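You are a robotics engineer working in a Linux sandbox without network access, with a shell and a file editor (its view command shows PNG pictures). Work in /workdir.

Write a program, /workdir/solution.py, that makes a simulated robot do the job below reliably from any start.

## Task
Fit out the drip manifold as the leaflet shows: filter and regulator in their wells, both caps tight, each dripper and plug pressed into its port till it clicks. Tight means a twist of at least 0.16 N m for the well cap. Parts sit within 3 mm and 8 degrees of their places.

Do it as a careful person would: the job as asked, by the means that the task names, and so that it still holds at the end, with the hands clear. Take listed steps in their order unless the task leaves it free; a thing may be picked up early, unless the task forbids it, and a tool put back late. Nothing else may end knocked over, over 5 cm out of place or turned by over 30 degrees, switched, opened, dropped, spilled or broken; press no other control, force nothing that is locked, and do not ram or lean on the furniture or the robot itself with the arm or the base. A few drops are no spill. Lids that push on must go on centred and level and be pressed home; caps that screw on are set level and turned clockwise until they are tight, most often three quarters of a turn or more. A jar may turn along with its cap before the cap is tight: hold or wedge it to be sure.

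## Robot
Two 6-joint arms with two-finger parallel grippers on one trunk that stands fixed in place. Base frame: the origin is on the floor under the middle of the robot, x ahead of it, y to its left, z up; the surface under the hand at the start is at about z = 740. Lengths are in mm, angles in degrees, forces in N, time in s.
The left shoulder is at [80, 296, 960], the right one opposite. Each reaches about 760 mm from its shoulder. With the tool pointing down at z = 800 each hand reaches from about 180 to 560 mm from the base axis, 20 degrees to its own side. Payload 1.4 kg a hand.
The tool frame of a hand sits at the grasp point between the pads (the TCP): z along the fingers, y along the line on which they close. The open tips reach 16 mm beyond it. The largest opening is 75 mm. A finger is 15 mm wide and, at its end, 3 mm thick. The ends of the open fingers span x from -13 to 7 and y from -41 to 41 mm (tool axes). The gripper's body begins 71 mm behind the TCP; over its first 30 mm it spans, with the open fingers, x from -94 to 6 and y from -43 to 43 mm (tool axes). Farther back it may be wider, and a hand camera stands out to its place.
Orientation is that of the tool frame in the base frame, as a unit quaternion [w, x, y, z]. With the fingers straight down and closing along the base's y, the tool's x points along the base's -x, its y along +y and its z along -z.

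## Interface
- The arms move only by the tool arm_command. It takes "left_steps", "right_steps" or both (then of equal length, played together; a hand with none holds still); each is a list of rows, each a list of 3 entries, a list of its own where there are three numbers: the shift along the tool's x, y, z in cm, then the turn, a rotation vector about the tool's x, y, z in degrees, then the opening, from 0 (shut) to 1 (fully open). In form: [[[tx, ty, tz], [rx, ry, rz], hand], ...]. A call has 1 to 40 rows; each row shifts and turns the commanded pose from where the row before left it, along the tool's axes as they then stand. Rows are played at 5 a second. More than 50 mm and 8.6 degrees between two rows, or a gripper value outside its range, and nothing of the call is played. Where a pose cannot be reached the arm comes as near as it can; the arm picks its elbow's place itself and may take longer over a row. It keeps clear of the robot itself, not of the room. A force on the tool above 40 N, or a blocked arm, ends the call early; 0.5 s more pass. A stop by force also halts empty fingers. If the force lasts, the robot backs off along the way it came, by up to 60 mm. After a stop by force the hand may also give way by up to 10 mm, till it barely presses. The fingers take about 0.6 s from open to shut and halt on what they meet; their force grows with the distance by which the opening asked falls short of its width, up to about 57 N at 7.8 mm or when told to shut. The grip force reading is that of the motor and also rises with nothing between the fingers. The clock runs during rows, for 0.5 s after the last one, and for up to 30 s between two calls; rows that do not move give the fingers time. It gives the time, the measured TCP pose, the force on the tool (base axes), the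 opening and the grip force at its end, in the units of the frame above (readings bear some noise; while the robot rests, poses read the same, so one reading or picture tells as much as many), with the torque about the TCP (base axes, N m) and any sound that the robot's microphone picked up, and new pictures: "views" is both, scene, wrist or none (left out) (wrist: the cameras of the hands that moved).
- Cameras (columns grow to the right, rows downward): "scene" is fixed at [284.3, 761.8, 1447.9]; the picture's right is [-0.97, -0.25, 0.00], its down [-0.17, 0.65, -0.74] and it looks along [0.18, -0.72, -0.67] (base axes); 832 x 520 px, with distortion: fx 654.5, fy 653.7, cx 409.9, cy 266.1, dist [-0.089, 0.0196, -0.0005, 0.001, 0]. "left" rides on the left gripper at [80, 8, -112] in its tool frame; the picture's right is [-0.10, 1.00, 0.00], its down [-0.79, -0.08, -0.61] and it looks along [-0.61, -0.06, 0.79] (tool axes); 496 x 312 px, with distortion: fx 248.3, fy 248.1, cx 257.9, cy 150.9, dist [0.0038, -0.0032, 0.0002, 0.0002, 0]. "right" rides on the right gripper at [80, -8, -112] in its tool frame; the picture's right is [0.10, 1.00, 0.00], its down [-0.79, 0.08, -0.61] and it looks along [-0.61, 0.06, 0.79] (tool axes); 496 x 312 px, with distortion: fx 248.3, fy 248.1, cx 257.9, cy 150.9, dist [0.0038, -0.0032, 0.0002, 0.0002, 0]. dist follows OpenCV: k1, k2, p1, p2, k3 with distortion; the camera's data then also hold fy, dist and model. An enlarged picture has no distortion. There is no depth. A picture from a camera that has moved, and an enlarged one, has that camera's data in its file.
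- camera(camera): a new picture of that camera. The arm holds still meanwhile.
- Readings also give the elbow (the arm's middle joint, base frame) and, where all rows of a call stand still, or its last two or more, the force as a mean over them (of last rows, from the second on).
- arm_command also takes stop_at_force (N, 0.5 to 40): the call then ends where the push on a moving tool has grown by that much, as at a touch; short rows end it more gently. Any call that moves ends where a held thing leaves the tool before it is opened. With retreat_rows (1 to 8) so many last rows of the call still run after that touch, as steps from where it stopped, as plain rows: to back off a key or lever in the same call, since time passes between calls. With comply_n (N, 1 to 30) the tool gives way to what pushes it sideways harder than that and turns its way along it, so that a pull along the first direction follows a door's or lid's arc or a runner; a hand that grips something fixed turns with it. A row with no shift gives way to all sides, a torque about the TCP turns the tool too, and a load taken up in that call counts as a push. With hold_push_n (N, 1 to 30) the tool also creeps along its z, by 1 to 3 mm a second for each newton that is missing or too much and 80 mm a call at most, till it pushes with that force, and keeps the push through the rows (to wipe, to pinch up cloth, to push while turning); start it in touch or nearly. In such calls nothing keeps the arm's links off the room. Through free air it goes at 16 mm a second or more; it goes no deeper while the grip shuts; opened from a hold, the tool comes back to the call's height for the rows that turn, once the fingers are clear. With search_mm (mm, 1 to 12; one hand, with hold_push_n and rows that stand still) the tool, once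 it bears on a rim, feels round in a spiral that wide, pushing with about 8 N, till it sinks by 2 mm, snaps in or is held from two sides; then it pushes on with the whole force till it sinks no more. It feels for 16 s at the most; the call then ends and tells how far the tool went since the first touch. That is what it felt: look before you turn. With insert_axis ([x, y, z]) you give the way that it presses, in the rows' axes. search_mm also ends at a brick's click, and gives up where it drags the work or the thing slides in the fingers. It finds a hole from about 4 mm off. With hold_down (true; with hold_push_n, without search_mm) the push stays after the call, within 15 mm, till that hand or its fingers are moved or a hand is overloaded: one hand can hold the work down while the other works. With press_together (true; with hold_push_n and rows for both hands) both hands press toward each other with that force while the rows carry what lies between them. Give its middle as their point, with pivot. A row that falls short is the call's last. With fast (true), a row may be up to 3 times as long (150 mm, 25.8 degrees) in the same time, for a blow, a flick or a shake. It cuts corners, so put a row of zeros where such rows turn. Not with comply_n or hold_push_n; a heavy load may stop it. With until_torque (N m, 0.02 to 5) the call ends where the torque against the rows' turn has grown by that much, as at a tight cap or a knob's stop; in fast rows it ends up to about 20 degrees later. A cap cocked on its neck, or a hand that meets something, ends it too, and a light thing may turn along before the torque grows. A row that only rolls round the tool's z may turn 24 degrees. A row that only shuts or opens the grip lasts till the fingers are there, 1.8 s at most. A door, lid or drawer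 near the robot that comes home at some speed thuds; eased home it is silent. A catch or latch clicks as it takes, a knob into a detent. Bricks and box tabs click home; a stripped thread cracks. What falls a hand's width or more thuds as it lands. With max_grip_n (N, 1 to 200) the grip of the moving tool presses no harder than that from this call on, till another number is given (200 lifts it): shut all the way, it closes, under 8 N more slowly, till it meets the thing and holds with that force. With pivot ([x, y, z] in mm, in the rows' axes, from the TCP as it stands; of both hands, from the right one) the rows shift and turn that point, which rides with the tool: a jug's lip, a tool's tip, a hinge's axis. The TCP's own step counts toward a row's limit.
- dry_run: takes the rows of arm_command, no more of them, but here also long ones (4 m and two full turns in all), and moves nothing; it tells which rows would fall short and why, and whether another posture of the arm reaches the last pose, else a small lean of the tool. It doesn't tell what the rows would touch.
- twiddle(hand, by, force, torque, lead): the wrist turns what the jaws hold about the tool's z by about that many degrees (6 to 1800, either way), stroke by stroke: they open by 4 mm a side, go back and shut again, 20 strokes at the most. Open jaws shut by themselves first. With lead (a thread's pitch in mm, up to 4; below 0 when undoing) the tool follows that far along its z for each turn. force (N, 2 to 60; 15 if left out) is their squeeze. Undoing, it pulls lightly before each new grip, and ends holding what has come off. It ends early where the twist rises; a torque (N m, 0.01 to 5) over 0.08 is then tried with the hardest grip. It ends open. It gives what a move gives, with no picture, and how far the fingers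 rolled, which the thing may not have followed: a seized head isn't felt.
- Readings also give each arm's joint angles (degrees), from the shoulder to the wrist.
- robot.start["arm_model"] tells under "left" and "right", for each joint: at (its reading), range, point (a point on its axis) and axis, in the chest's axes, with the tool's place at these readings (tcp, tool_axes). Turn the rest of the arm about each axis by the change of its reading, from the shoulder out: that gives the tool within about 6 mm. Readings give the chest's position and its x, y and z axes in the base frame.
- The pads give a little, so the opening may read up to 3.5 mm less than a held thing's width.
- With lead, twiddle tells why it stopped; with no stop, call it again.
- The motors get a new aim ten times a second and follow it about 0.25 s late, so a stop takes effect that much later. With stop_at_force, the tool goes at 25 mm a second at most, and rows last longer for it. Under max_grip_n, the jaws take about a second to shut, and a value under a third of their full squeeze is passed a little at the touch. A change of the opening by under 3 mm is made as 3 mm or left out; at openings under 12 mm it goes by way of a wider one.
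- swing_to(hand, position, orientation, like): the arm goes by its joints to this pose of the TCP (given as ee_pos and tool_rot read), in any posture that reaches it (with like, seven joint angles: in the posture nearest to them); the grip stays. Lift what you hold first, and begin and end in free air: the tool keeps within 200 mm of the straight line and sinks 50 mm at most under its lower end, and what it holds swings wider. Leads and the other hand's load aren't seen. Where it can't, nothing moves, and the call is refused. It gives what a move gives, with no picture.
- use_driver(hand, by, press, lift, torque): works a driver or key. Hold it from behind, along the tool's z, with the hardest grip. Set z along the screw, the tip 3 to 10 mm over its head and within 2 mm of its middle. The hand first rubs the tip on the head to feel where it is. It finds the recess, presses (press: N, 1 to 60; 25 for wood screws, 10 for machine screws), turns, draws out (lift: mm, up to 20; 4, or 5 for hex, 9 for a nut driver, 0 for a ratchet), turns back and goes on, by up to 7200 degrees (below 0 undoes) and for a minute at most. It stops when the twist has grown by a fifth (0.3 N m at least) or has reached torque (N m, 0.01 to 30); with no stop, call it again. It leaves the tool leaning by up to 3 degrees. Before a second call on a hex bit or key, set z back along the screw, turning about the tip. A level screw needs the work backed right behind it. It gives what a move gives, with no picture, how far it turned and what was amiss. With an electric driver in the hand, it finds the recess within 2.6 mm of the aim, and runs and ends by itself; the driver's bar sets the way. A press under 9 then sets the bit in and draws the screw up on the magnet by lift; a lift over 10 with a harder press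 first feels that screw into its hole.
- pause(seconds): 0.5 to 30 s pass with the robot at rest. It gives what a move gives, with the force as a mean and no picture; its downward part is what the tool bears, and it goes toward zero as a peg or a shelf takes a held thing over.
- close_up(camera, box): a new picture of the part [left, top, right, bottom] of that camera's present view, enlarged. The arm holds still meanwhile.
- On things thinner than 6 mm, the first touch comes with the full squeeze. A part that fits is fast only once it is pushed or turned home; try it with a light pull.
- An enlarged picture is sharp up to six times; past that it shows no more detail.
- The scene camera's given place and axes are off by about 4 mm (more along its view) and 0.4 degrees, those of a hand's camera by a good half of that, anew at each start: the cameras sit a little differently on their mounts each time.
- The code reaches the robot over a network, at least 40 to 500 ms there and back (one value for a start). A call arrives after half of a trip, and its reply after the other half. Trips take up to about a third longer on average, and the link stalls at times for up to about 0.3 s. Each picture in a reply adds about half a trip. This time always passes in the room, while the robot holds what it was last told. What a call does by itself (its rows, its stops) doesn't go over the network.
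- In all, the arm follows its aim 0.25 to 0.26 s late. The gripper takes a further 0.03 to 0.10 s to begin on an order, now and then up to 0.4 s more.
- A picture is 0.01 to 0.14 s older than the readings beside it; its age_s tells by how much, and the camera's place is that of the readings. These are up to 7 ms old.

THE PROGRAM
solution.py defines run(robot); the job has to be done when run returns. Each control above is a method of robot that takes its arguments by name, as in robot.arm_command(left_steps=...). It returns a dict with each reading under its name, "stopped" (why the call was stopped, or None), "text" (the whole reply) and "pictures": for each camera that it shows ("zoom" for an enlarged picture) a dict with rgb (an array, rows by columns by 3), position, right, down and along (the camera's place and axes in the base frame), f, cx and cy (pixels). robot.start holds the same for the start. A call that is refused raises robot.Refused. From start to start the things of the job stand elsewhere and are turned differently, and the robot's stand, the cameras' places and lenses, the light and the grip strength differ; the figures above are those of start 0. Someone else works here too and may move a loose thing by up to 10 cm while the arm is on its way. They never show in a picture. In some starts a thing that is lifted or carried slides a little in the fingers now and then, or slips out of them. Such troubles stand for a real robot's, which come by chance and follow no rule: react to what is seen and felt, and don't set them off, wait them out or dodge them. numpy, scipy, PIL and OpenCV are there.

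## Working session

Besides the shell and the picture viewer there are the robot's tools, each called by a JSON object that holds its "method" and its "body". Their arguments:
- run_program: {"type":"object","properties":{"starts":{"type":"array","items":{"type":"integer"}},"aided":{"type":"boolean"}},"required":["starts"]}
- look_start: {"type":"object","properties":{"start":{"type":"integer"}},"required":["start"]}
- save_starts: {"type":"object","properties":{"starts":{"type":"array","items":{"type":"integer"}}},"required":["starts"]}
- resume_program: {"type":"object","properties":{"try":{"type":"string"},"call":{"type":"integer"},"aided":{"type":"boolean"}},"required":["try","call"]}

Start 0 reads:
time: 0.0
left_ee_pos: [319.4, 236.7, 1025.8]
left_tool_rot: [0.003, 0.004, 1.0, 0.006]
left_force: [-0.1, -0.9, -0.6]
left_moment: [-0.01, -0.01, -0.01]
left_width: 75.1
left_gripper_force: 0.1
left_joint angles: [12.2, 8.9, 0.0, 84.5, 86.4, 90.8, 11.8]
left_elbow: [120.2, 287.0, 1221.0]
right_ee_pos: [284.2, -423.1, 978.9]
right_tool_rot: [-0.011, 0.007, 1.0, 0.002]
right_force: [1.0, 0.9, 0.3]
right_moment: [-0.03, 0.02, -0.01]
right_width: 75.1
right_gripper_force: 0.1
right_joint angles: [-24.6, 6.1, 0.0, 98.6, 76.5, 90.3, -23.8]
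right_elbow: [103.8, -320.0, 1223.0]
chest position: [-0.0, -0.1, 960.0]
chest axes: [[1.0, -0.0004, 0.0], [0.0004, 1.0, 0.0], [0.0, 0.0, 1.0]]
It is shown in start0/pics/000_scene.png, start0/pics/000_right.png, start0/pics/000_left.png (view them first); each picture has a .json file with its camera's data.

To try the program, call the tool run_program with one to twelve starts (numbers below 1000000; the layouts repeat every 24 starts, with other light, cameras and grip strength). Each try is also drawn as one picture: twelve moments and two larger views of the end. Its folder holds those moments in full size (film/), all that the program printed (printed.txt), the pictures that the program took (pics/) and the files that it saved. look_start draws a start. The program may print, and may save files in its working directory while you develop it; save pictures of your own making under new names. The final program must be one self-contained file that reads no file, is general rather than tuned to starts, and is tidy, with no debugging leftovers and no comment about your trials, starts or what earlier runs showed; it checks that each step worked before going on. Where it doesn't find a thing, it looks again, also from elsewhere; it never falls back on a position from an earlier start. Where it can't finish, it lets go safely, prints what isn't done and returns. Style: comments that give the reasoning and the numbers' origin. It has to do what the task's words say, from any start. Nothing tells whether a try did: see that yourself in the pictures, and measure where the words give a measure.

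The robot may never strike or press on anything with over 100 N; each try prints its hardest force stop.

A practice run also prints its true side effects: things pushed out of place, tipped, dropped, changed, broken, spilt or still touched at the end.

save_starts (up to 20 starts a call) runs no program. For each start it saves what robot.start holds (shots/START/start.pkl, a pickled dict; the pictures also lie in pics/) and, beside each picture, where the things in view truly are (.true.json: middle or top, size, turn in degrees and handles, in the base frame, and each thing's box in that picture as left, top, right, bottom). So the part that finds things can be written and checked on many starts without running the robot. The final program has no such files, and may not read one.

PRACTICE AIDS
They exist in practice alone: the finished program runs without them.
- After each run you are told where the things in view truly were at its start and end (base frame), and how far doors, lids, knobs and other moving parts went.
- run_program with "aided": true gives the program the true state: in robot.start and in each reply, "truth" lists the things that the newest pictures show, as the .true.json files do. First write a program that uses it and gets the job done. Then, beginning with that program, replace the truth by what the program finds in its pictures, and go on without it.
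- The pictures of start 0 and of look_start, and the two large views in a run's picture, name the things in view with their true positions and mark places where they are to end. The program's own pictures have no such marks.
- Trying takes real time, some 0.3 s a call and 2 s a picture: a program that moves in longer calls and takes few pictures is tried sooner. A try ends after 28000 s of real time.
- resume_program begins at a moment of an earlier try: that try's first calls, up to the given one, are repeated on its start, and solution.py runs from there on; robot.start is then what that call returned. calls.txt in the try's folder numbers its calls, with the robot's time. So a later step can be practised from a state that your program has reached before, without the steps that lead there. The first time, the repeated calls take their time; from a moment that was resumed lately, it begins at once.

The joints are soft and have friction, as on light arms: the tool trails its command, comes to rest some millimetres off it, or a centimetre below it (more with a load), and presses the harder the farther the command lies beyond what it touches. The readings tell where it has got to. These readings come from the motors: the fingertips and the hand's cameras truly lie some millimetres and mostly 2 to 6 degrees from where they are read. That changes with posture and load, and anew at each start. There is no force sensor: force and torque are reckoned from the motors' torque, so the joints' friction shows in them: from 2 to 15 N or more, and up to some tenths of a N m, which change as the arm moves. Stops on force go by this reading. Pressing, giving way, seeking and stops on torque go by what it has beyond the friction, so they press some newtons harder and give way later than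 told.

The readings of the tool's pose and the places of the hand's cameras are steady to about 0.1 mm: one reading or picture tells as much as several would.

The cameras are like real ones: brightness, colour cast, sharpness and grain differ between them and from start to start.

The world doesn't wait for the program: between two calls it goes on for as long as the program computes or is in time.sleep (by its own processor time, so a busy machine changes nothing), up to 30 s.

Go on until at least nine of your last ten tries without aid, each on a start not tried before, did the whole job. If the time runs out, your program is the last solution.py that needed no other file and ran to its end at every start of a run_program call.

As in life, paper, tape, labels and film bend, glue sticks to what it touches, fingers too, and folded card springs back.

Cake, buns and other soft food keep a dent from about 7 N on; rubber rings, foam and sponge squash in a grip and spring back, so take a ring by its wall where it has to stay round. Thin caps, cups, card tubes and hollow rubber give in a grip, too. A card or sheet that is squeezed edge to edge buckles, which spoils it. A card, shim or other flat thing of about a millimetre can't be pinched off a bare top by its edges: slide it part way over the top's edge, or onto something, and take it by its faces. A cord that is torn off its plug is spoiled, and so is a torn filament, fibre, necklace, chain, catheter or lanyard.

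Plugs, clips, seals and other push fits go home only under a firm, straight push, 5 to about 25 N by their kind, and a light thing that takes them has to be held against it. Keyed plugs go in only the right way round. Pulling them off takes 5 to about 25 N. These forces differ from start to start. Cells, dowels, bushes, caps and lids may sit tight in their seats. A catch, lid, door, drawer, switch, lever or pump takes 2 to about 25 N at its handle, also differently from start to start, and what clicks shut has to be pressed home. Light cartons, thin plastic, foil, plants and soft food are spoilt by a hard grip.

```bash
cd /workdir; ls -laR . | head -50; cat start0/pics/*.json; nproc; free -g; python3 -c "import cv2, scipy, numpy; print(cv2.__version__, scipy.__version__, numpy.__version__)"; pip list 2>/dev/null
```

```text
.:
total 16
drwxr-xr-x  4 agent agent 4096 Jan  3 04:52 .
drwxr-xr-x 22 root  root  4096 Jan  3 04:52 ..
drwxr-xr-x  2 agent agent 4096 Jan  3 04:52 pics
drwxr-xr-x  3 agent agent 4096 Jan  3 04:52 start0

./pics:
total 8
drwxr-xr-x 2 agent agent 4096 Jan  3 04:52 .
drwxr-xr-x 4 agent agent 4096 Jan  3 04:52 ..

./start0:
total 12
drwxr-xr-x 3 agent agent 4096 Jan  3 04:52 .
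drwxr-xr-x 4 agent agent 4096 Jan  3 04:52 ..
drwxr-xr-x 2 agent agent 4096 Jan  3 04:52 pics

./start0/pics:
total 1136
drwxr-xr-x 2 agent agent   4096 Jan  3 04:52 .
drwxr-xr-x 3 agent agent   4096 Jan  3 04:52 ..
-rw-r--r-- 1 agent agent    274 Jan  1  1970 000_left.json
-rw-r--r-- 1 agent agent 222864 Jan  1  1970 000_left.png
-rw-r--r-- 1 agent agent    274 Jan  1  1970 000_right.json
-rw-r--r-- 1 agent agent 221902 Jan  1  1970 000_right.png
-rw-r--r-- 1 agent agent    274 Jan  1  1970 000_scene.json
-rw-r--r-- 1 agent agent 689786 Jan  1  1970 000_scene.png
{"position": [238.3, 243.9, 1138.2], "right": [0.1059, 0.9943, 0.0117], "down": [0.7839, -0.0908, 0.6142], "along": [0.6117, -0.0559, -0.789], "f": 248.3, "cx": 257.9, "cy": 150.9, "fy": 248.1, "dist": [0.0038, -0.0032, 0.0002, 0.0002, 0], "model": "radial", "age_s": 0.045}{"position": [206.6, -431.2, 1092.4], "right": [-0.0829, 0.9965, 0.0054], "down": [0.8013, 0.0634, 0.595], "along": [0.5926, 0.0536, -0.8037], "f": 248.3, "cx": 257.9, "cy": 150.9, "fy": 248.1, "dist": [0.0038, -0.0032, 0.0002, 0.0002, 0], "model": "radial", "age_s": 0.026}{"position": [284.3, 761.8, 1447.9], "right": [-0.9686, -0.2485, 0.0], "down": [-0.1673, 0.6521, -0.7395], "along": [0.1838, -0.7163, -0.6732], "f": 654.5, "cx": 409.9, "cy": 266.1, "fy": 653.7, "dist": [-0.089, 0.0196, -0.0005, 0.001, 0], "model": "radial", "age_s": 0.088}2
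               total        used        free      shared  buff/cache   available
Mem:               3           0           3           0           0           3
Swap:              0           0           0
4.12.0 1.16.1 2.3.5
```

View /workdir/start0/pics/000_scene.png

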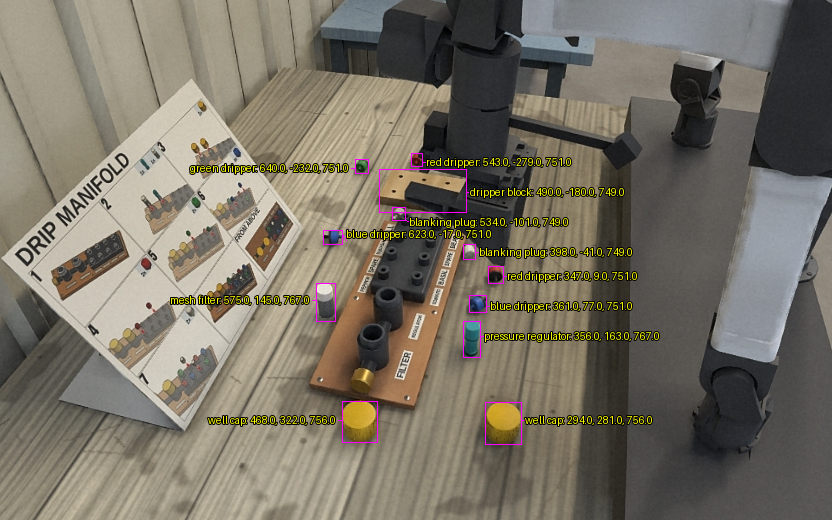

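View /workdir/start0/pics/000_right.png

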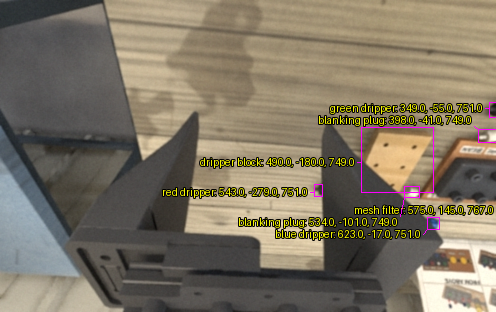

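View /workdir/start0/pics/000_left.png

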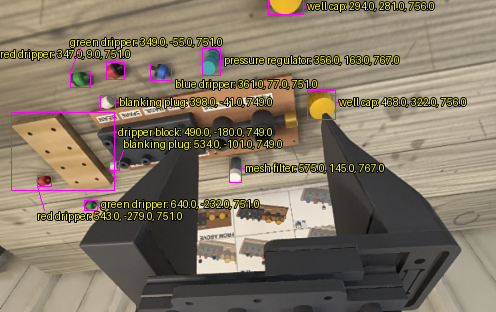

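{"method": "save_starts", "body": {"starts": [0,1,2,3,4,5,6,7,8,9,10,11,12,13,14,15,16,17,18,19]}}

```text
shots/0: start.pkl, pics/000_scene.true.json, pics/000_right.true.json, pics/000_left.true.json
shots/1: start.pkl, pics/000_scene.true.json, pics/000_right.true.json, pics/000_left.true.json
shots/2: start.pkl, pics/000_scene.true.json, pics/000_right.true.json, pics/000_left.true.json
shots/3: start.pkl, pics/000_scene.true.json, pics/000_right.true.json, pics/000_left.true.json
shots/4: start.pkl, pics/000_scene.true.json, pics/000_right.true.json, pics/000_left.true.json
shots/5: start.pkl, pics/000_scene.true.json, pics/000_right.true.json, pics/000_left.true.json
shots/6: start.pkl, pics/000_scene.true.json, pics/000_right.true.json, pics/000_left.true.json
shots/7: start.pkl, pics/000_scene.true.json, pics/000_right.true.json, pics/000_left.true.json
shots/8: start.pkl, pics/000_scene.true.json, pics/000_right.true.json, pics/000_left.true.json
shots/9: start.pkl, pics/000_scene.true.json, pics/000_right.true.json, pics/000_left.true.json
shots/10: start.pkl, pics/000_scene.true.json, pics/000_right.true.json, pics/000_left.true.json
shots/11: start.pkl, pics/000_scene.true.json, pics/000_right.true.json, pics/000_left.true.json
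shots/12: start.pkl, pics/000_scene.true.json, pics/000_right.true.json, pics/000_left.true.json
shots/13: start.pkl, pics/000_scene.true.json, pics/000_right.true.json, pics/000_left.true.json
shots/14: start.pkl, pics/000_scene.true.json, pics/000_right.true.json, pics/000_left.true.json
shots/15: start.pkl, pics/000_scene.true.json, pics/000_right.true.json, pics/000_left.true.json
shots/16: start.pkl, pics/000_scene.true.json, pics/000_right.true.json, pics/000_left.true.json
shots/17: start.pkl, pics/000_scene.true.json, pics/000_right.true.json, pics/000_left.true.json
shots/18: start.pkl, pics/000_scene.true.json, pics/000_right.true.json, pics/000_left.true.json
shots/19: start.pkl, pics/000_scene.true.json, pics/000_right.true.json, pics/000_left.true.json
```

{"method": "save_starts", "body": {"starts": [20,21,22,23]}}

```text
shots/20: start.pkl, pics/000_scene.true.json, pics/000_right.true.json, pics/000_left.true.json
shots/21: start.pkl, pics/000_scene.true.json, pics/000_right.true.json, pics/000_left.true.json
shots/22: start.pkl, pics/000_scene.true.json, pics/000_right.true.json, pics/000_left.true.json
shots/23: start.pkl, pics/000_scene.true.json, pics/000_right.true.json, pics/000_left.true.json
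```

```bash
cd /workdir; ls -R shots/0; python3 -m json.tool shots/0/pics/000_scene.true.json | tr -d ' \n' | sed 's/},{/},\n{/g'; echo; python3 -c "
import pickle
d=pickle.load(open('shots/0/start.pkl','rb'))
for k,v in d.items():
    if k=='pictures':
        for c,p in v.items(): print(c,{a:(b if a!='rgb' else b.shape) for a,b in p.items()})
    else: print(k,repr(v))
"
```

```text
shots/0:
pics
start.pkl

shots/0/pics:
000_left.json
000_left.png
000_left.true.json
000_right.json
000_right.png
000_right.true.json
000_scene.json
000_scene.png
000_scene.true.json
{"time_s":0.0,"things":[{"name":"meshfilter","centre":[575.0,145.0,767.0],"size":[24.0,24.0,55.0],"yaw":-97.0,"tilt":0,"foot_top_z":[740.0,795.0],"box":[316,283,335,321]},
{"name":"pressureregulator","centre":[356.0,163.0,767.0],"size":[20.0,20.0,55.0],"yaw":32.0,"tilt":0,"foot_top_z":[740.0,795.0],"box":[463,321,480,357]},
{"name":"wellcap","centre":[468.0,322.0,756.0],"size":[42.0,42.0,32.0],"yaw":-89.0,"tilt":0,"foot_top_z":[740.0,772.0],"box":[342,401,377,442]},
{"name":"wellcap","centre":[294.0,281.0,756.0],"size":[42.0,42.0,32.0],"yaw":-178.0,"tilt":0,"foot_top_z":[740.0,772.0],"box":[485,402,521,444]},
{"name":"reddripper","centre":[347.0,9.0,751.0],"size":[22.0,22.0,31.0],"yaw":-76.0,"tilt":90,"foot_top_z":[740.0,762.0],"box":[488,266,503,283]},
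{"name":"bluedripper","centre":[361.0,77.0,751.0],"size":[22.0,22.0,31.0],"yaw":53.0,"tilt":90,"foot_top_z":[740.0,762.0],"box":[469,295,486,312]},
{"name":"blankingplug","centre":[398.0,-41.0,749.0],"size":[18.0,18.0,25.0],"yaw":-164.0,"tilt":90,"foot_top_z":[736.0,761.0],"box":[463,244,475,259]},
{"name":"greendripper","centre":[349.0,-55.0,751.0],"size":[22.0,22.0,31.0],"yaw":92.0,"tilt":90,"foot_top_z":[740.0,762.0]},
{"name":"greendripper","centre":[640.0,-232.0,751.0],"size":[22.0,22.0,31.0],"yaw":83.0,"tilt":90,"foot_top_z":[740.0,762.0],"box":[355,159,368,173]},
{"name":"blankingplug","centre":[534.0,-101.0,749.0],"size":[18.0,18.0,25.0],"yaw":73.0,"tilt":90,"foot_top_z":[740.0,758.0],"box":[392,207,405,220]},
{"name":"reddripper","centre":[543.0,-279.0,751.0],"size":[22.0,22.0,31.0],"yaw":90.0,"tilt":90,"foot_top_z":[740.0,762.0],"box":[411,153,422,166]},
{"name":"bluedripper","centre":[623.0,-17.0,751.0],"size":[22.0,22.0,31.0],"yaw":-165.0,"tilt":90,"foot_top_z":[740.0,762.0],"box":[323,230,342,244]},
{"name":"dripperblock","centre":[490.0,-180.0,749.0],"size":[88.0,176.0,18.0],"yaw":-90.0,"tilt":0,"foot_top_z":[740.0,758.0],"box":[379,169,466,212]}]}
stopped None
text 'time: 0.0\nleft_ee_pos: [319.4, 236.7, 1025.8]\nleft_tool_rot: [0.003, 0.004, 1.0, 0.006]\nleft_force: [-0.1, -0.9, -0.6]\nleft_moment: [-0.01, -0.01, -0.01]\nleft_width: 75.1\nleft_gripper_force: 0.1\nleft_joint angles: [12.2, 8.9, 0.0, 84.5, 86.4, 90.8, 11.8]\nleft_elbow: [120.2, 287.0, 1221.0]\nright_ee_pos: [284.2, -423.1, 978.9]\nright_tool_rot: [-0.011, 0.007, 1.0, 0.002]\nright_force: [1.0, 0.9, 0.3]\nright_moment: [-0.03, 0.02, -0.01]\nright_width: 75.1\nright_gripper_force: 0.1\nright_joint angles: [-24.6, 6.1, 0.0, 98.6, 76.5, 90.3, -23.8]\nright_elbow: [103.8, -320.0, 1223.0]\nchest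 position: [-0.0, -0.1, 960.0]\nchest axes: [[1.0, -0.0004, 0.0], [0.0004, 1.0, 0.0], [0.0, 0.0, 1.0]]'
time 0.0
left_ee_pos [319.4, 236.7, 1025.8]
left_tool_rot [0.003, 0.004, 1.0, 0.006]
left_force [-0.1, -0.9, -0.6]
left_moment [-0.01, -0.01, -0.01]
left_width 75.1
left_gripper_force 0.1
left_joint angles [12.2, 8.9, 0.0, 84.5, 86.4, 90.8, 11.8]
left_elbow [120.2, 287.0, 1221.0]
right_ee_pos [284.2, -423.1, 978.9]
right_tool_rot [-0.011, 0.007, 1.0, 0.002]
right_force [1.0, 0.9, 0.3]
right_moment [-0.03, 0.02, -0.01]
right_width 75.1
right_gripper_force 0.1
right_joint angles [-24.6, 6.1, 0.0, 98.6, 76.5, 90.3, -23.8]
right_elbow [103.8, -320.0, 1223.0]
chest position [-0.0, -0.1, 960.0]
chest axes [[1.0, -0.0004, 0.0], [0.0004, 1.0, 0.0], [0.0, 0.0, 1.0]]
scene {'position': array([ 284.3,  761.8, 1447.9]), 'right': array([-0.9686, -0.2485,  0.    ]), 'down': array([-0.1673,  0.6521, -0.7395]), 'along': array([ 0.1838, -0.7163, -0.6732]), 'f': 654.5, 'cx': 409.9, 'cy': 266.1, 'fy': 653.7, 'dist': array([-0.089 ,  0.0196, -0.0005,  0.001 ,  0.    ]), 'model': 'radial', 'age_s': 0.088, 'rgb': (520, 832, 3)}
right {'position': array([ 206.6, -431.2, 1092.4]), 'right': array([-0.0829,  0.9965,  0.0054]), 'down': array([0.8013, 0.0634, 0.595 ]), 'along': array([ 0.5926,  0.0536, -0.8037]), 'f': 248.3, 'cx': 257.9, 'cy': 150.9, 'fy': 248.1, 'dist': array([ 0.0038, -0.0032,  0.0002,  0.0002,  0.    ]), 'model': 'radial', 'age_s': 0.026, 'rgb': (312, 496, 3)}
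left {'position': array([ 238.3,  243.9, 1138.2]), 'right': array([0.1059, 0.9943, 0.0117]), 'down': array([ 0.7839, -0.0908,  0.6142]), 'along': array([ 0.6117, -0.0559, -0.789 ]), 'f': 248.3, 'cx': 257.9, 'cy': 150.9, 'fy': 248.1, 'dist': array([ 0.0038, -0.0032,  0.0002,  0.0002,  0.    ]), 'model': 'radial', 'age_s': 0.045, 'rgb': (312, 496, 3)}
arm_model {'left': {'at': [12.23, 8.92, 0.0, 84.46, 86.45, 90.75, 11.76], 'range': [[-148.0, 173.0], [-88.0, 118.0], [0.0, 0.0], [2.0, 175.0], [-88.0, 88.0], [2.0, 178.0], [-118.0, 118.0]], 'point': [[60.0, 300.0, -40.9], [79.5, 295.7, 0.0], [79.5, 295.7, 0.0], [119.6, 287.1, 260.8], [362.0, 234.5, 306.3], [400.9, 226.1, 232.4], [362.5, 234.9, 197.0]], 'axis': [[0.0, 0.0, -1.0], [0.2118, 0.9773, 0.0], [0.0, 0.0, 0.0], [0.2118, 0.9773, 0.0], [0.2118, 0.9773, 0.0], [0.9773, -0.2118, 0.003], [-0.0057, -0.0122, 0.9999]], 'slides': [False, False, False, False, False, False, False], 'tcp': [319.2, 236.9, 65.7], 'tool_axes': [[-1.0, 0.0082, -0.0056], [0.0081, 0.9999, 0.0122], [0.0057, 0.0122, -0.9999]]}, 'right': {'at': [-24.61, 6.09, 0.0, 98.61, 76.46, 90.26, -23.82], 'range': [[-148.0, 173.0], [-88.0, 118.0], [0.0, 0.0], [2.0, 175.0], [-88.0, 88.0], [2.0, 178.0], [-118.0, 118.0]], 'point': [[60.0, -300.0, -40.9], [78.2, -308.3, 0.0], [78.2, -308.3, 0.0], [103.7, -320.0, 262.5], [333.0, -425.0, 258.4], [367.5, -440.8, 183.6], [330.9, -424.2, 149.1]], 'axis': [[0.0, 0.0, 1.0], [0.4164, 0.9092, 0.0], [0.0, 0.0, 0.0], [0.4164, 0.9092, 0.0], [0.4164, 0.9092, 0.0], [-0.909, 0.4163, 0.0202], [-0.0203, 0.0043, -0.9998]], 'slides': [False, False, False, False, False, False, False], 'tcp': [284.2, -423.1, 19.0], 'tool_axes': [[-0.9997, 0.0137, 0.0203], [0.0137, 0.9999, 0.004], [-0.0203, 0.0043, -0.9998]]}}
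```

View /workdir/shots/0/pics/000_scene.png

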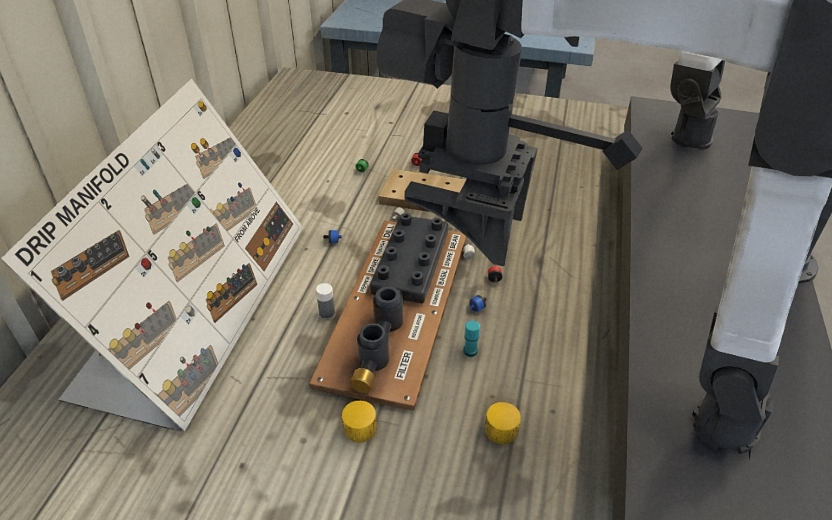

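```bash
cd /workdir; mkdir -p v; python3 -c "
import cv2, numpy as np
for b in range(2):
  ims=[cv2.imread(f'shots/{i}/pics/000_scene.png') for i in range(b*6+1,b*6+7)]
  m=np.vstack([np.hstack(ims[r*2:r*2+2]) for r in range(3)])
  cv2.imwrite(f'v/m{b}.jpg',m)
"
python3 -c "
import json,pickle
for i in range(24):
    T={}
    for c in ['scene','left','right']:
        for t in json.load(open(f'shots/{i}/pics/000_{c}.true.json'))['things']:
            T[(t['name'],tuple(t['centre']))]=t
    d=pickle.load(open(f'shots/{i}/start.pkl','rb'))
    print(i,d['pictures']['scene']['position'],d['left_ee_pos'],d['right_ee_pos'],d['chest position'])
    print('   ',' '.join('%s(%d,%d,%d|%d,%d)'%(''.join(w[:2] for w in t['name'].split()),*t['centre'],t['yaw'],t['tilt']) for t in T.values()))
"
```

```text
0 [ 284.3  761.8 1447.9] [319.4, 236.7, 1025.8] [284.2, -423.1, 978.9] [-0.0, -0.1, 960.0]
    mefi(575,145,767|-97,0) prre(356,163,767|32,0) weca(468,322,756|-89,0) weca(294,281,756|-178,0) redr(347,9,751|-76,90) bldr(361,77,751|53,90) blpl(398,-41,749|-164,90) grdr(349,-55,751|92,90) grdr(640,-232,751|83,90) blpl(534,-101,749|73,90) redr(543,-279,751|90,90) bldr(623,-17,751|-165,90) drbl(490,-180,749|-90,0)
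1 [  42.1 -772.7 1395.2] [318.3, 107.2, 980.2] [294.3, -158.0, 979.9] [-0.1, 0.2, 960.0]
    mefi(392,302,767|-115,0) prre(520,104,767|37,0) weca(253,98,756|170,0) weca(609,104,756|-60,0) redr(648,-269,751|-80,90) bldr(589,-94,751|124,90) blpl(589,-301,749|23,90) grdr(369,-136,751|168,90) grdr(348,-245,751|-49,90) blpl(601,-176,749|17,90) redr(341,-426,751|-61,90) bldr(364,-343,751|-29,90) drbl(490,-380,749|-90,0)
2 [ 244.3  711.8 1480.5] [306.5, 127.8, 980.8] [297.1, -147.8, 980.0] [-0.1, 0.0, 960.1]
    mefi(315,261,767|-33,0) prre(711,261,767|127,0) weca(591,66,756|-156,0) weca(265,-15,756|12,0) redr(552,-440,751|133,90) bldr(557,-247,751|-5,90) blpl(591,-45,749|75,90) grdr(352,-44,751|79,90) grdr(339,-347,751|-31,90) blpl(602,-106,749|-128,90) redr(349,-91,751|56,90) bldr(594,-412,751|-11,90) drbl(490,-330,749|-90,0)
3 [  57.6  778.2 1528.2] [296.3, 148.3, 980.3] [311.1, -114.7, 981.3] [0.1, 0.1, 959.9]
    mefi(337,117,767|17,0) prre(496,390,767|-67,0) weca(311,295,756|160,0) weca(422,473,756|62,0) redr(336,-245,751|-127,90) bldr(371,-95,751|31,90) blpl(623,-145,749|106,90) grdr(605,-83,751|100,90) grdr(350,-9,751|-120,90) blpl(647,-266,749|-114,90) redr(379,-13,751|179,90) bldr(493,-269,751|145,90) drbl(490,-180,749|-90,0)
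4 [ 658.3  435.1 1416.3] [268.5, -30.5, 983.4] [286.0, -433.1, 979.7] [0.0, 0.2, 959.9]
    mefi(522,-43,767|45,0) prre(648,-52,767|-112,0) weca(570,-386,756|-83,0) weca(409,-190,756|-104,0) redr(320,-625,751|-175,90) bldr(146,-519,751|-122,90) blpl(313,-186,749|-142,90) grdr(212,-633,751|114,90) grdr(232,-328,751|-62,90) blpl(459,-467,749|137,90) redr(399,-587,751|110,90) bldr(328,-471,751|114,90) drbl(255,-509,749|-135,0)
5 [ 131.8 -741.4 1415.2] [310.1, 133.1, 1001.0] [289.8, -161.6, 1003.2] [-0.0, 0.2, 960.0]
    mefi(671,264,767|87,0) prre(611,257,767|153,0) weca(331,-56,756|-42,0) weca(543,225,756|19,0) redr(371,-180,751|51,90) bldr(449,-435,751|74,90) blpl(463,-251,749|-47,90) grdr(574,-78,752|1,49) grdr(359,-126,751|162,90) blpl(628,-209,749|70,90) redr(376,-246,751|-73,90) bldr(571,-400,751|-95,90) drbl(490,-330,749|-90,0)
6 [ 150.2 -623.1 1412.3] [267.8, 455.2, 978.5] [295.6, -149.8, 980.3] [0.1, -0.1, 959.9]
    mefi(634,253,767|-170,0) prre(396,490,767|63,0) weca(455,386,756|167,0) weca(621,91,756|-74,0) redr(341,115,751|132,90) bldr(414,-293,751|165,90) blpl(471,-308,749|7,90) grdr(634,-181,751|-78,90) grdr(648,-139,751|-75,90) blpl(357,-219,749|-34,90) redr(464,-99,751|65,90) bldr(622,-241,751|163,90) drbl(490,-180,749|-90,0)
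7 [ 148.2 1111.5 1582.7] [311.7, 244.8, 980.3] [295.2, -409.5, 976.8] [-0.1, 0.2, 959.8]
    mefi(449,331,767|-82,0) prre(443,488,767|-34,0) weca(424,253,756|140,0) weca(357,353,756|-178,0) redr(326,-45,751|-62,90) bldr(451,-322,751|156,90) blpl(660,25,749|-52,90) grdr(588,-10,751|176,90) grdr(595,-53,751|138,90) blpl(622,-117,749|-155,90) redr(333,-218,751|54,90) bldr(372,-16,751|65,90) drbl(490,-230,749|-90,0)
8 [   25.4 -1580.7  1782.9] [262.9, 66.3, 983.2] [321.1, -227.7, 980.1] [0.1, -0.1, 959.9]
    mefi(520,206,767|95,0) prre(610,78,767|-91,0) weca(607,-189,756|1,0) weca(587,162,756|27,0) redr(596,-482,751|-162,90) bldr(352,-402,751|134,90) blpl(297,-265,749|161,90) grdr(569,-95,751|159,90) grdr(436,-485,751|-100,90) blpl(492,-547,749|77,90) redr(377,-305,751|-123,90) bldr(608,-361,751|164,90) drbl(490,-380,749|-90,0)
9 [ 323.5  698.7 1433.7] [269.6, 46.6, 982.4] [231.8, -501.5, 998.8] [-0.0, -0.2, 959.9]
    mefi(458,96,767|-158,0) prre(597,53,767|-54,0) weca(371,236,756|51,0) weca(454,313,756|-3,0) redr(642,-225,751|144,90) bldr(613,-176,751|-55,90) blpl(364,-204,749|18,90) grdr(613,-131,751|-126,90) grdr(609,-328,751|-77,90) blpl(373,-492,749|25,90) redr(548,-461,751|-25,90) bldr(519,-300,751|29,90) drbl(490,-380,749|-90,0)
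10 [ 110.6 -784.5 1469.5] [264.0, 59.6, 982.1] [294.8, -150.7, 980.1] [-0.0, -0.2, 959.9]
    mefi(460,329,767|-145,0) prre(558,104,767|67,0) weca(434,143,756|-75,0) weca(574,-75,756|-176,0) redr(610,-302,751|-80,90) bldr(327,-239,751|150,90) blpl(383,-181,749|132,90) grdr(436,-495,751|122,90) grdr(331,-174,751|-20,90) blpl(718,-312,749|-19,90) redr(358,-412,751|-169,90) bldr(385,-493,751|-1,90) drbl(490,-380,749|-90,0)
11 [  72.4  797.1 1569.5] [294.7, 261.9, 1031.4] [269.3, -15.3, 981.4] [-0.0, 0.0, 959.9]
    mefi(292,189,767|-56,0) prre(386,361,767|44,0) weca(588,564,756|-17,0) weca(619,287,756|-78,0) redr(571,158,751|-92,90) bldr(388,190,751|121,90) blpl(727,-70,749|-59,90) grdr(630,167,751|-132,90) grdr(496,-8,751|31,90) blpl(337,115,749|116,90) redr(379,-176,751|-64,90) bldr(653,-62,751|67,90) drbl(490,-80,749|-90,0)
12 [ 256.  -565.5 1626.4] [278.7, 187.4, 1016.8] [279.9, -434.6, 977.2] [0.1, 0.2, 960.0]
    mefi(587,178,767|151,0) prre(520,363,767|-157,0) weca(358,40,756|-18,0) weca(496,304,756|-56,0) redr(326,-126,751|77,90) bldr(345,-200,751|89,90) blpl(622,81,749|5,90) grdr(339,-72,751|-117,90) grdr(444,-283,751|-5,90) blpl(517,-313,749|-148,90) redr(651,-130,751|-55,90) bldr(619,-199,751|32,90) drbl(490,-180,749|-90,0)
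13 [ 286.2  675.9 1532. ] [291.1, 164.9, 980.9] [260.5, -76.6, 980.5] [-0.1, -0.1, 960.0]
    mefi(641,283,767|27,0) prre(380,393,767|116,0) weca(292,220,756|89,0) weca(371,319,756|49,0) redr(329,91,751|-33,90) bldr(417,-290,751|104,90) blpl(682,-47,749|155,90) grdr(492,-280,751|-9,90) grdr(581,4,751|94,90) blpl(335,-212,749|99,90) redr(624,-188,751|52,90) bldr(392,89,751|-60,90) drbl(490,-180,749|-90,0)
14 [   6.2 1039.4 1702.4] [295.4, 262.4, 980.4] [304.9, -387.2, 976.3] [0.2, -0.0, 960.0]
    mefi(525,295,767|143,0) prre(506,350,767|157,0) weca(343,178,756|144,0) weca(516,489,756|-14,0) redr(636,-177,751|-122,90) bldr(328,92,751|45,90) blpl(311,35,749|126,90) grdr(624,95,751|115,90) grdr(381,-99,751|-146,90) blpl(625,-58,749|-75,90) redr(408,-277,751|157,90) bldr(656,21,751|-29,90) drbl(490,-180,749|-90,0)
15 [ 243.6 -757.9 1527.8] [270.6, 64.3, 1021.3] [302.3, -135.7, 1013.1] [-0.1, 0.0, 960.1]
    mefi(337,170,767|69,0) prre(535,201,767|-141,0) weca(425,292,756|-71,0) weca(520,360,756|-113,0) redr(392,-87,751|156,90) bldr(640,-288,751|104,90) blpl(620,-419,749|96,90) grdr(367,-251,751|74,90) grdr(365,-170,751|156,90) blpl(531,-385,749|63,90) redr(361,-329,751|73,90) bldr(436,-356,751|-35,90) drbl(490,-280,749|-90,0)
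16 [ 230.4  806.4 1482.4] [323.2, 228.8, 980.8] [295.4, -403.4, 978.9] [0.0, -0.1, 960.2]
    mefi(333,154,767|35,0) prre(641,285,767|-45,0) weca(380,279,756|113,0) weca(420,490,756|45,0) redr(652,-190,751|-5,90) bldr(328,-141,751|108,90) blpl(299,0,749|-136,90) grdr(581,-71,751|-41,90) grdr(525,-319,751|19,90) blpl(656,-103,749|121,90) redr(364,-237,751|-129,90) bldr(341,-297,751|-89,90) drbl(490,-230,749|-90,0)
17 [  34.6 1015.6 1613.8] [289.2, 168.2, 980.0] [284.4, -425.3, 977.4] [-0.1, -0.1, 960.0]
    mefi(309,148,767|-45,0) prre(369,228,767|-50,0) weca(483,372,756|-44,0) weca(245,225,756|-93,0) redr(571,-105,751|94,90) bldr(345,17,751|71,90) blpl(296,-20,749|-100,90) grdr(557,-143,751|-95,90) grdr(613,-271,751|-42,90) blpl(659,-56,749|113,90) redr(346,-271,751|-133,90) bldr(380,-90,751|153,90) drbl(490,-230,749|-90,0)
18 [  63.3  922.  1720.3] [284.2, 173.8, 1022.8] [281.4, -433.8, 976.4] [0.0, -0.1, 959.9]
    mefi(298,123,767|-154,0) prre(470,301,767|128,0) weca(582,308,756|-66,0) weca(292,316,756|171,0) redr(624,-190,751|-91,90) bldr(589,87,751|-33,90) blpl(454,-160,749|165,90) grdr(349,-103,751|-144,90) grdr(592,-311,751|-64,90) blpl(649,-33,749|83,90) redr(346,-218,751|-177,90) bldr(364,-53,751|-136,90) drbl(490,-230,749|-90,0)
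19 [  67.9 -461.  1654.9] [325.3, 221.7, 980.2] [289.8, -419.2, 977.0] [-0.1, 0.0, 960.0]
    mefi(385,342,767|68,0) prre(486,478,767|-178,0) weca(597,221,756|73,0) weca(339,173,756|-113,0) redr(347,65,751|-127,90) bldr(417,-349,751|-160,90) blpl(618,-68,749|-153,90) grdr(648,58,751|-88,90) grdr(586,-175,751|82,90) blpl(369,-56,749|34,90) redr(390,-105,751|-113,90) bldr(351,-315,751|-101,90) drbl(490,-230,749|-90,0)
20 [ 333.4  541.8 1682.5] [261.3, 79.1, 981.3] [297.1, -147.8, 980.5] [0.2, 0.4, 960.0]
    mefi(441,356,767|-12,0) prre(424,215,767|92,0) weca(577,346,756|141,0) weca(629,128,756|-67,0) redr(598,-16,751|-31,90) bldr(618,-251,751|115,90) grdr(627,-332,751|65,90) grdr(337,-85,751|152,90) blpl(496,-372,749|-116,90) redr(605,-124,751|126,90) bldr(341,-252,751|-148,90) drbl(490,-280,749|-90,0)
21 [ -181.1 -1420.7  1802.3] [260.9, 71.4, 983.3] [306.7, -249.1, 1016.9] [0.1, -0.0, 960.1]
    mefi(337,314,767|20,0) prre(642,135,767|131,0) weca(654,22,756|156,0) weca(280,29,756|36,0) redr(349,-123,751|-109,90) bldr(594,-249,751|96,90) blpl(204,-366,749|163,90) grdr(376,-29,751|41,90) grdr(634,-292,751|146,90) blpl(747,-338,749|-119,90) redr(529,-294,753|-150,134) bldr(605,-180,751|-159,90) drbl(490,-380,749|-90,0)
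22 [ 733.2  466.5 1856.9] [271.3, -5.9, 983.5] [156.0, -535.3, 977.2] [-0.0, -0.1, 959.9]
    mefi(466,-49,767|162,0) prre(427,-80,767|-102,0) weca(539,-179,756|-3,0) weca(726,-253,756|57,0) redr(117,-594,751|-21,90) bldr(246,-448,751|-30,90) blpl(233,-315,749|69,90) grdr(304,-655,751|168,90) blpl(500,-469,749|49,90) redr(432,-446,751|-76,90) bldr(412,-501,751|-167,90) drbl(219,-544,749|-135,0)
23 [  55.   803.1 1400.6] [307.7, 245.1, 980.4] [258.2, -81.0, 980.1] [0.1, 0.0, 960.1]
    mefi(430,311,767|-144,0) prre(317,130,767|89,0) weca(406,504,756|-112,0) weca(778,327,756|108,0) redr(627,-51,751|97,90) bldr(329,-122,751|119,90) blpl(456,-321,749|-154,90) grdr(627,-146,751|-8,90) grdr(597,37,751|136,90) blpl(311,27,749|138,90) redr(591,8,751|-114,90) bldr(401,-286,751|142,90) drbl(490,-180,749|-90,0)
```

View /workdir/v/m0.jpg

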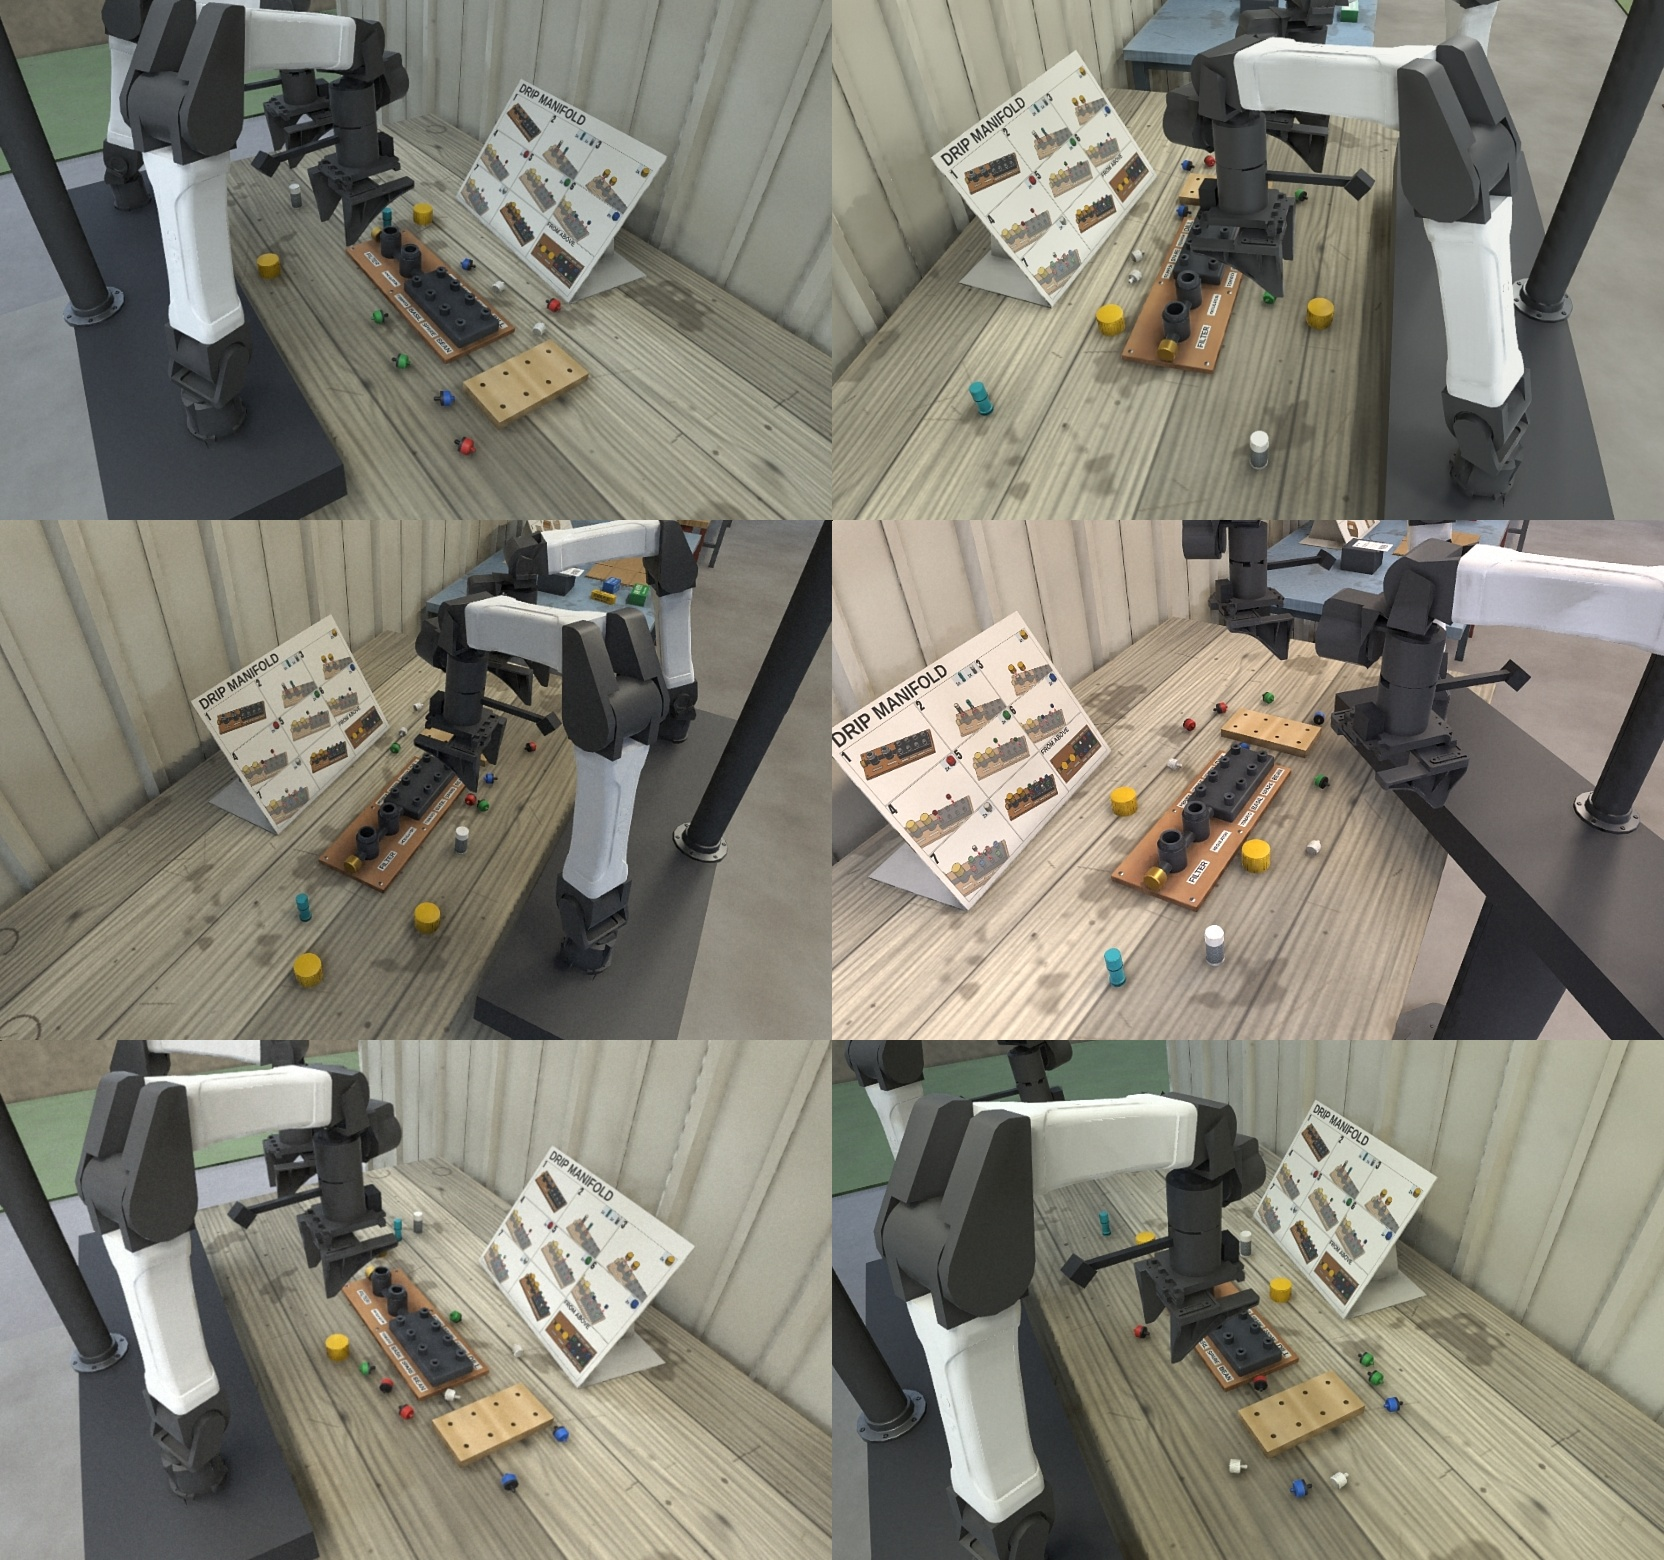

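```bash
cd /workdir; cat > solution.py <<'EOF'
import numpy as np, pickle
def run(robot):
    print([a for a in dir(robot) if not a.startswith('__')])
    print(robot.start.get('truth'))
    for box in ([10,205,130,290],[95,150,215,235],[160,100,280,185],[45,275,165,360],[115,215,235,300],[170,160,290,245],[30,310,150,395],[150,235,270,320],[195,195,315,280],[270,290,410,400],[330,220,470,320],[330,160,510,260],[250,410,420,480]):
        r=robot.close_up(camera='scene',box=box)
        print(r['text'],{k:(v if k!='rgb' else v.shape) for k,v in r['pictures']['zoom'].items()})
EOF
```

```text
(no output)
```

{"method": "run_program", "body": {"starts": [4], "aided": true}}

```text
start 4: the program ran to its end; ended at 3 s after 13 calls; force stops 0; side effects: none; picture: runs/003_start4/film.png
truly, at the start (base frame, mm): mesh filter middle [522.0, -43.0, 767.0], turned 45.0 degrees; pressure regulator middle [648.0, -52.0, 767.0], turned -112.0 degrees; well cap middle [570.0, -386.0, 756.0], turned -83.0 degrees; well cap middle [409.0, -190.0, 756.0], turned -104.0 degrees; red dripper middle [320.0, -625.0, 751.0], turned -175.0 degrees; blue dripper middle [146.0, -519.0, 751.0], turned -122.0 degrees; blanking plug middle [313.0, -186.0, 749.0], turned -142.0 degrees; green dripper middle [212.0, -633.0, 751.0], turned 114.0 degrees; green dripper middle [232.0, -328.0, 751.0], turned -62.0 degrees; blanking plug middle [459.0, -467.0, 749.0], turned 137.0 degrees; red dripper middle [399.0, -587.0, 751.0], turned 110.0 degrees; blue dripper middle [328.0, -471.0, 751.0], turned 114.0 degrees; dripper block middle [255.0, -509.0, 749.0], turned -135.0 degrees
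truly, at the end (base frame, mm): mesh filter middle [522.0, -43.0, 767.0], turned 45.0 degrees; pressure regulator middle [648.0, -52.0, 767.0], turned -112.0 degrees; well cap middle [570.0, -386.0, 756.0], turned -83.0 degrees; well cap middle [409.0, -190.0, 756.0], turned -104.0 degrees; red dripper middle [320.0, -625.0, 751.0], turned -175.0 degrees; blue dripper middle [146.0, -519.0, 751.0], turned -122.0 degrees; blanking plug middle [313.0, -186.0, 749.0], turned -142.0 degrees; green dripper middle [212.0, -633.0, 751.0], turned 114.0 degrees; green dripper middle [232.0, -328.0, 751.0], turned -62.0 degrees; blanking plug middle [459.0, -467.0, 749.0], turned 137.0 degrees; red dripper middle [399.0, -587.0, 751.0], turned 110.0 degrees; blue dripper middle [328.0, -471.0, 751.0], turned 114.0 degrees; dripper block middle [255.0, -509.0, 749.0], turned -135.0 degrees
8.3, 'cx': 1839.0, 'cy': 311.0, 'age_s': 0.04, 'rgb': (518, 832, 3)}
5.97 times; it has an f, cx and cy of its own {'position': array([ 658.3,  435.1, 1416.3]), 'right': array([-0.9412,  0.3378,  0.    ]), 'down': array([ 0.2078,  0.579 , -0.7884]), 'along': array([-0.2664, -0.7421, -0.6152]), 'f': 3719.4, 'cx': 1504.3, 'cy': 644.8, 'age_s': 0.037, 'rgb': (518, 832, 3)}
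5.80 times; it has an f, cx and cy of its own {'position': array([ 658.3,  435.1, 1416.3]), 'right': array([-0.9412,  0.3378,  0.    ]), 'down': array([ 0.2078,  0.579 , -0.7884]), 'along': array([-0.2664, -0.7421, -0.6152]), 'f': 3607.6, 'cx': 2326.9, 'cy': -259.5, 'age_s': 0.034, 'rgb': (518, 832, 3)}
5.99 times; it has an f, cx and cy of its own {'position': array([ 658.3,  435.1, 1416.3]), 'right': array([-0.9412,  0.3378,  0.    ]), 'down': array([ 0.2078,  0.579 , -0.7884]), 'along': array([-0.2664, -0.7421, -0.6152]), 'f': 3726.9, 'cx': 1628.8, 'cy': 188.9, 'age_s': 0.031, 'rgb': (518, 832, 3)}
6.02 times; it has an f, cx and cy of its own {'position': array([ 658.3,  435.1, 1416.3]), 'right': array([-0.9412,  0.3378,  0.    ]), 'down': array([ 0.2078,  0.579 , -0.7884]), 'along': array([-0.2664, -0.7421, -0.6152]), 'f': 3745.7, 'cx': 1357.2, 'cy': 433.2, 'age_s': 0.052, 'rgb': (518, 832, 3)}
4.65 times; it has an f, cx and cy of its own {'position': array([ 658.3,  435.1, 1416.3]), 'right': array([-0.9412,  0.3378,  0.    ]), 'down': array([ 0.2078,  0.579 , -0.7884]), 'along': array([-0.2664, -0.7421, -0.6152]), 'f': 2896.8, 'cx': 744.4, 'cy': -111.5, 'age_s': 0.039, 'rgb': (518, 832, 3)}
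5.16 times; it has an f, cx and cy of its own {'position': array([ 658.3,  435.1, 1416.3]), 'right': array([-0.9412,  0.3378,  0.    ]), 'down': array([ 0.2078,  0.579 , -0.7884]), 'along': array([-0.2664, -0.7421, -0.6152]), 'f': 3214.7, 'cx': 467.2, 'cy': 238.7, 'age_s': 0.036, 'rgb': (518, 832, 3)}
4.60 times; it has an f, cx and cy of its own {'position': array([ 658.3,  435.1, 1416.3]), 'right': array([-0.9412,  0.3378,  0.    ]), 'down': array([ 0.2078,  0.579 , -0.7884]), 'along': array([-0.2664, -0.7421, -0.6152]), 'f': 2865.8, 'cx': 369.3, 'cy': 518.7, 'age_s': 0.037, 'rgb': (518, 832, 3)}
4.81 times; it has an f, cx and cy of its own {'position': array([ 658.3,  435.1, 1416.3]), 'right': array([-0.9412,  0.3378,  0.    ]), 'down': array([ 0.2078,  0.579 , -0.7884]), 'along': array([-0.2664, -0.7421, -0.6152]), 'f': 2993.8, 'cx': 783.1, 'cy': -613.1, 'age_s': 0.024, 'rgb': (518, 832, 3)}
```

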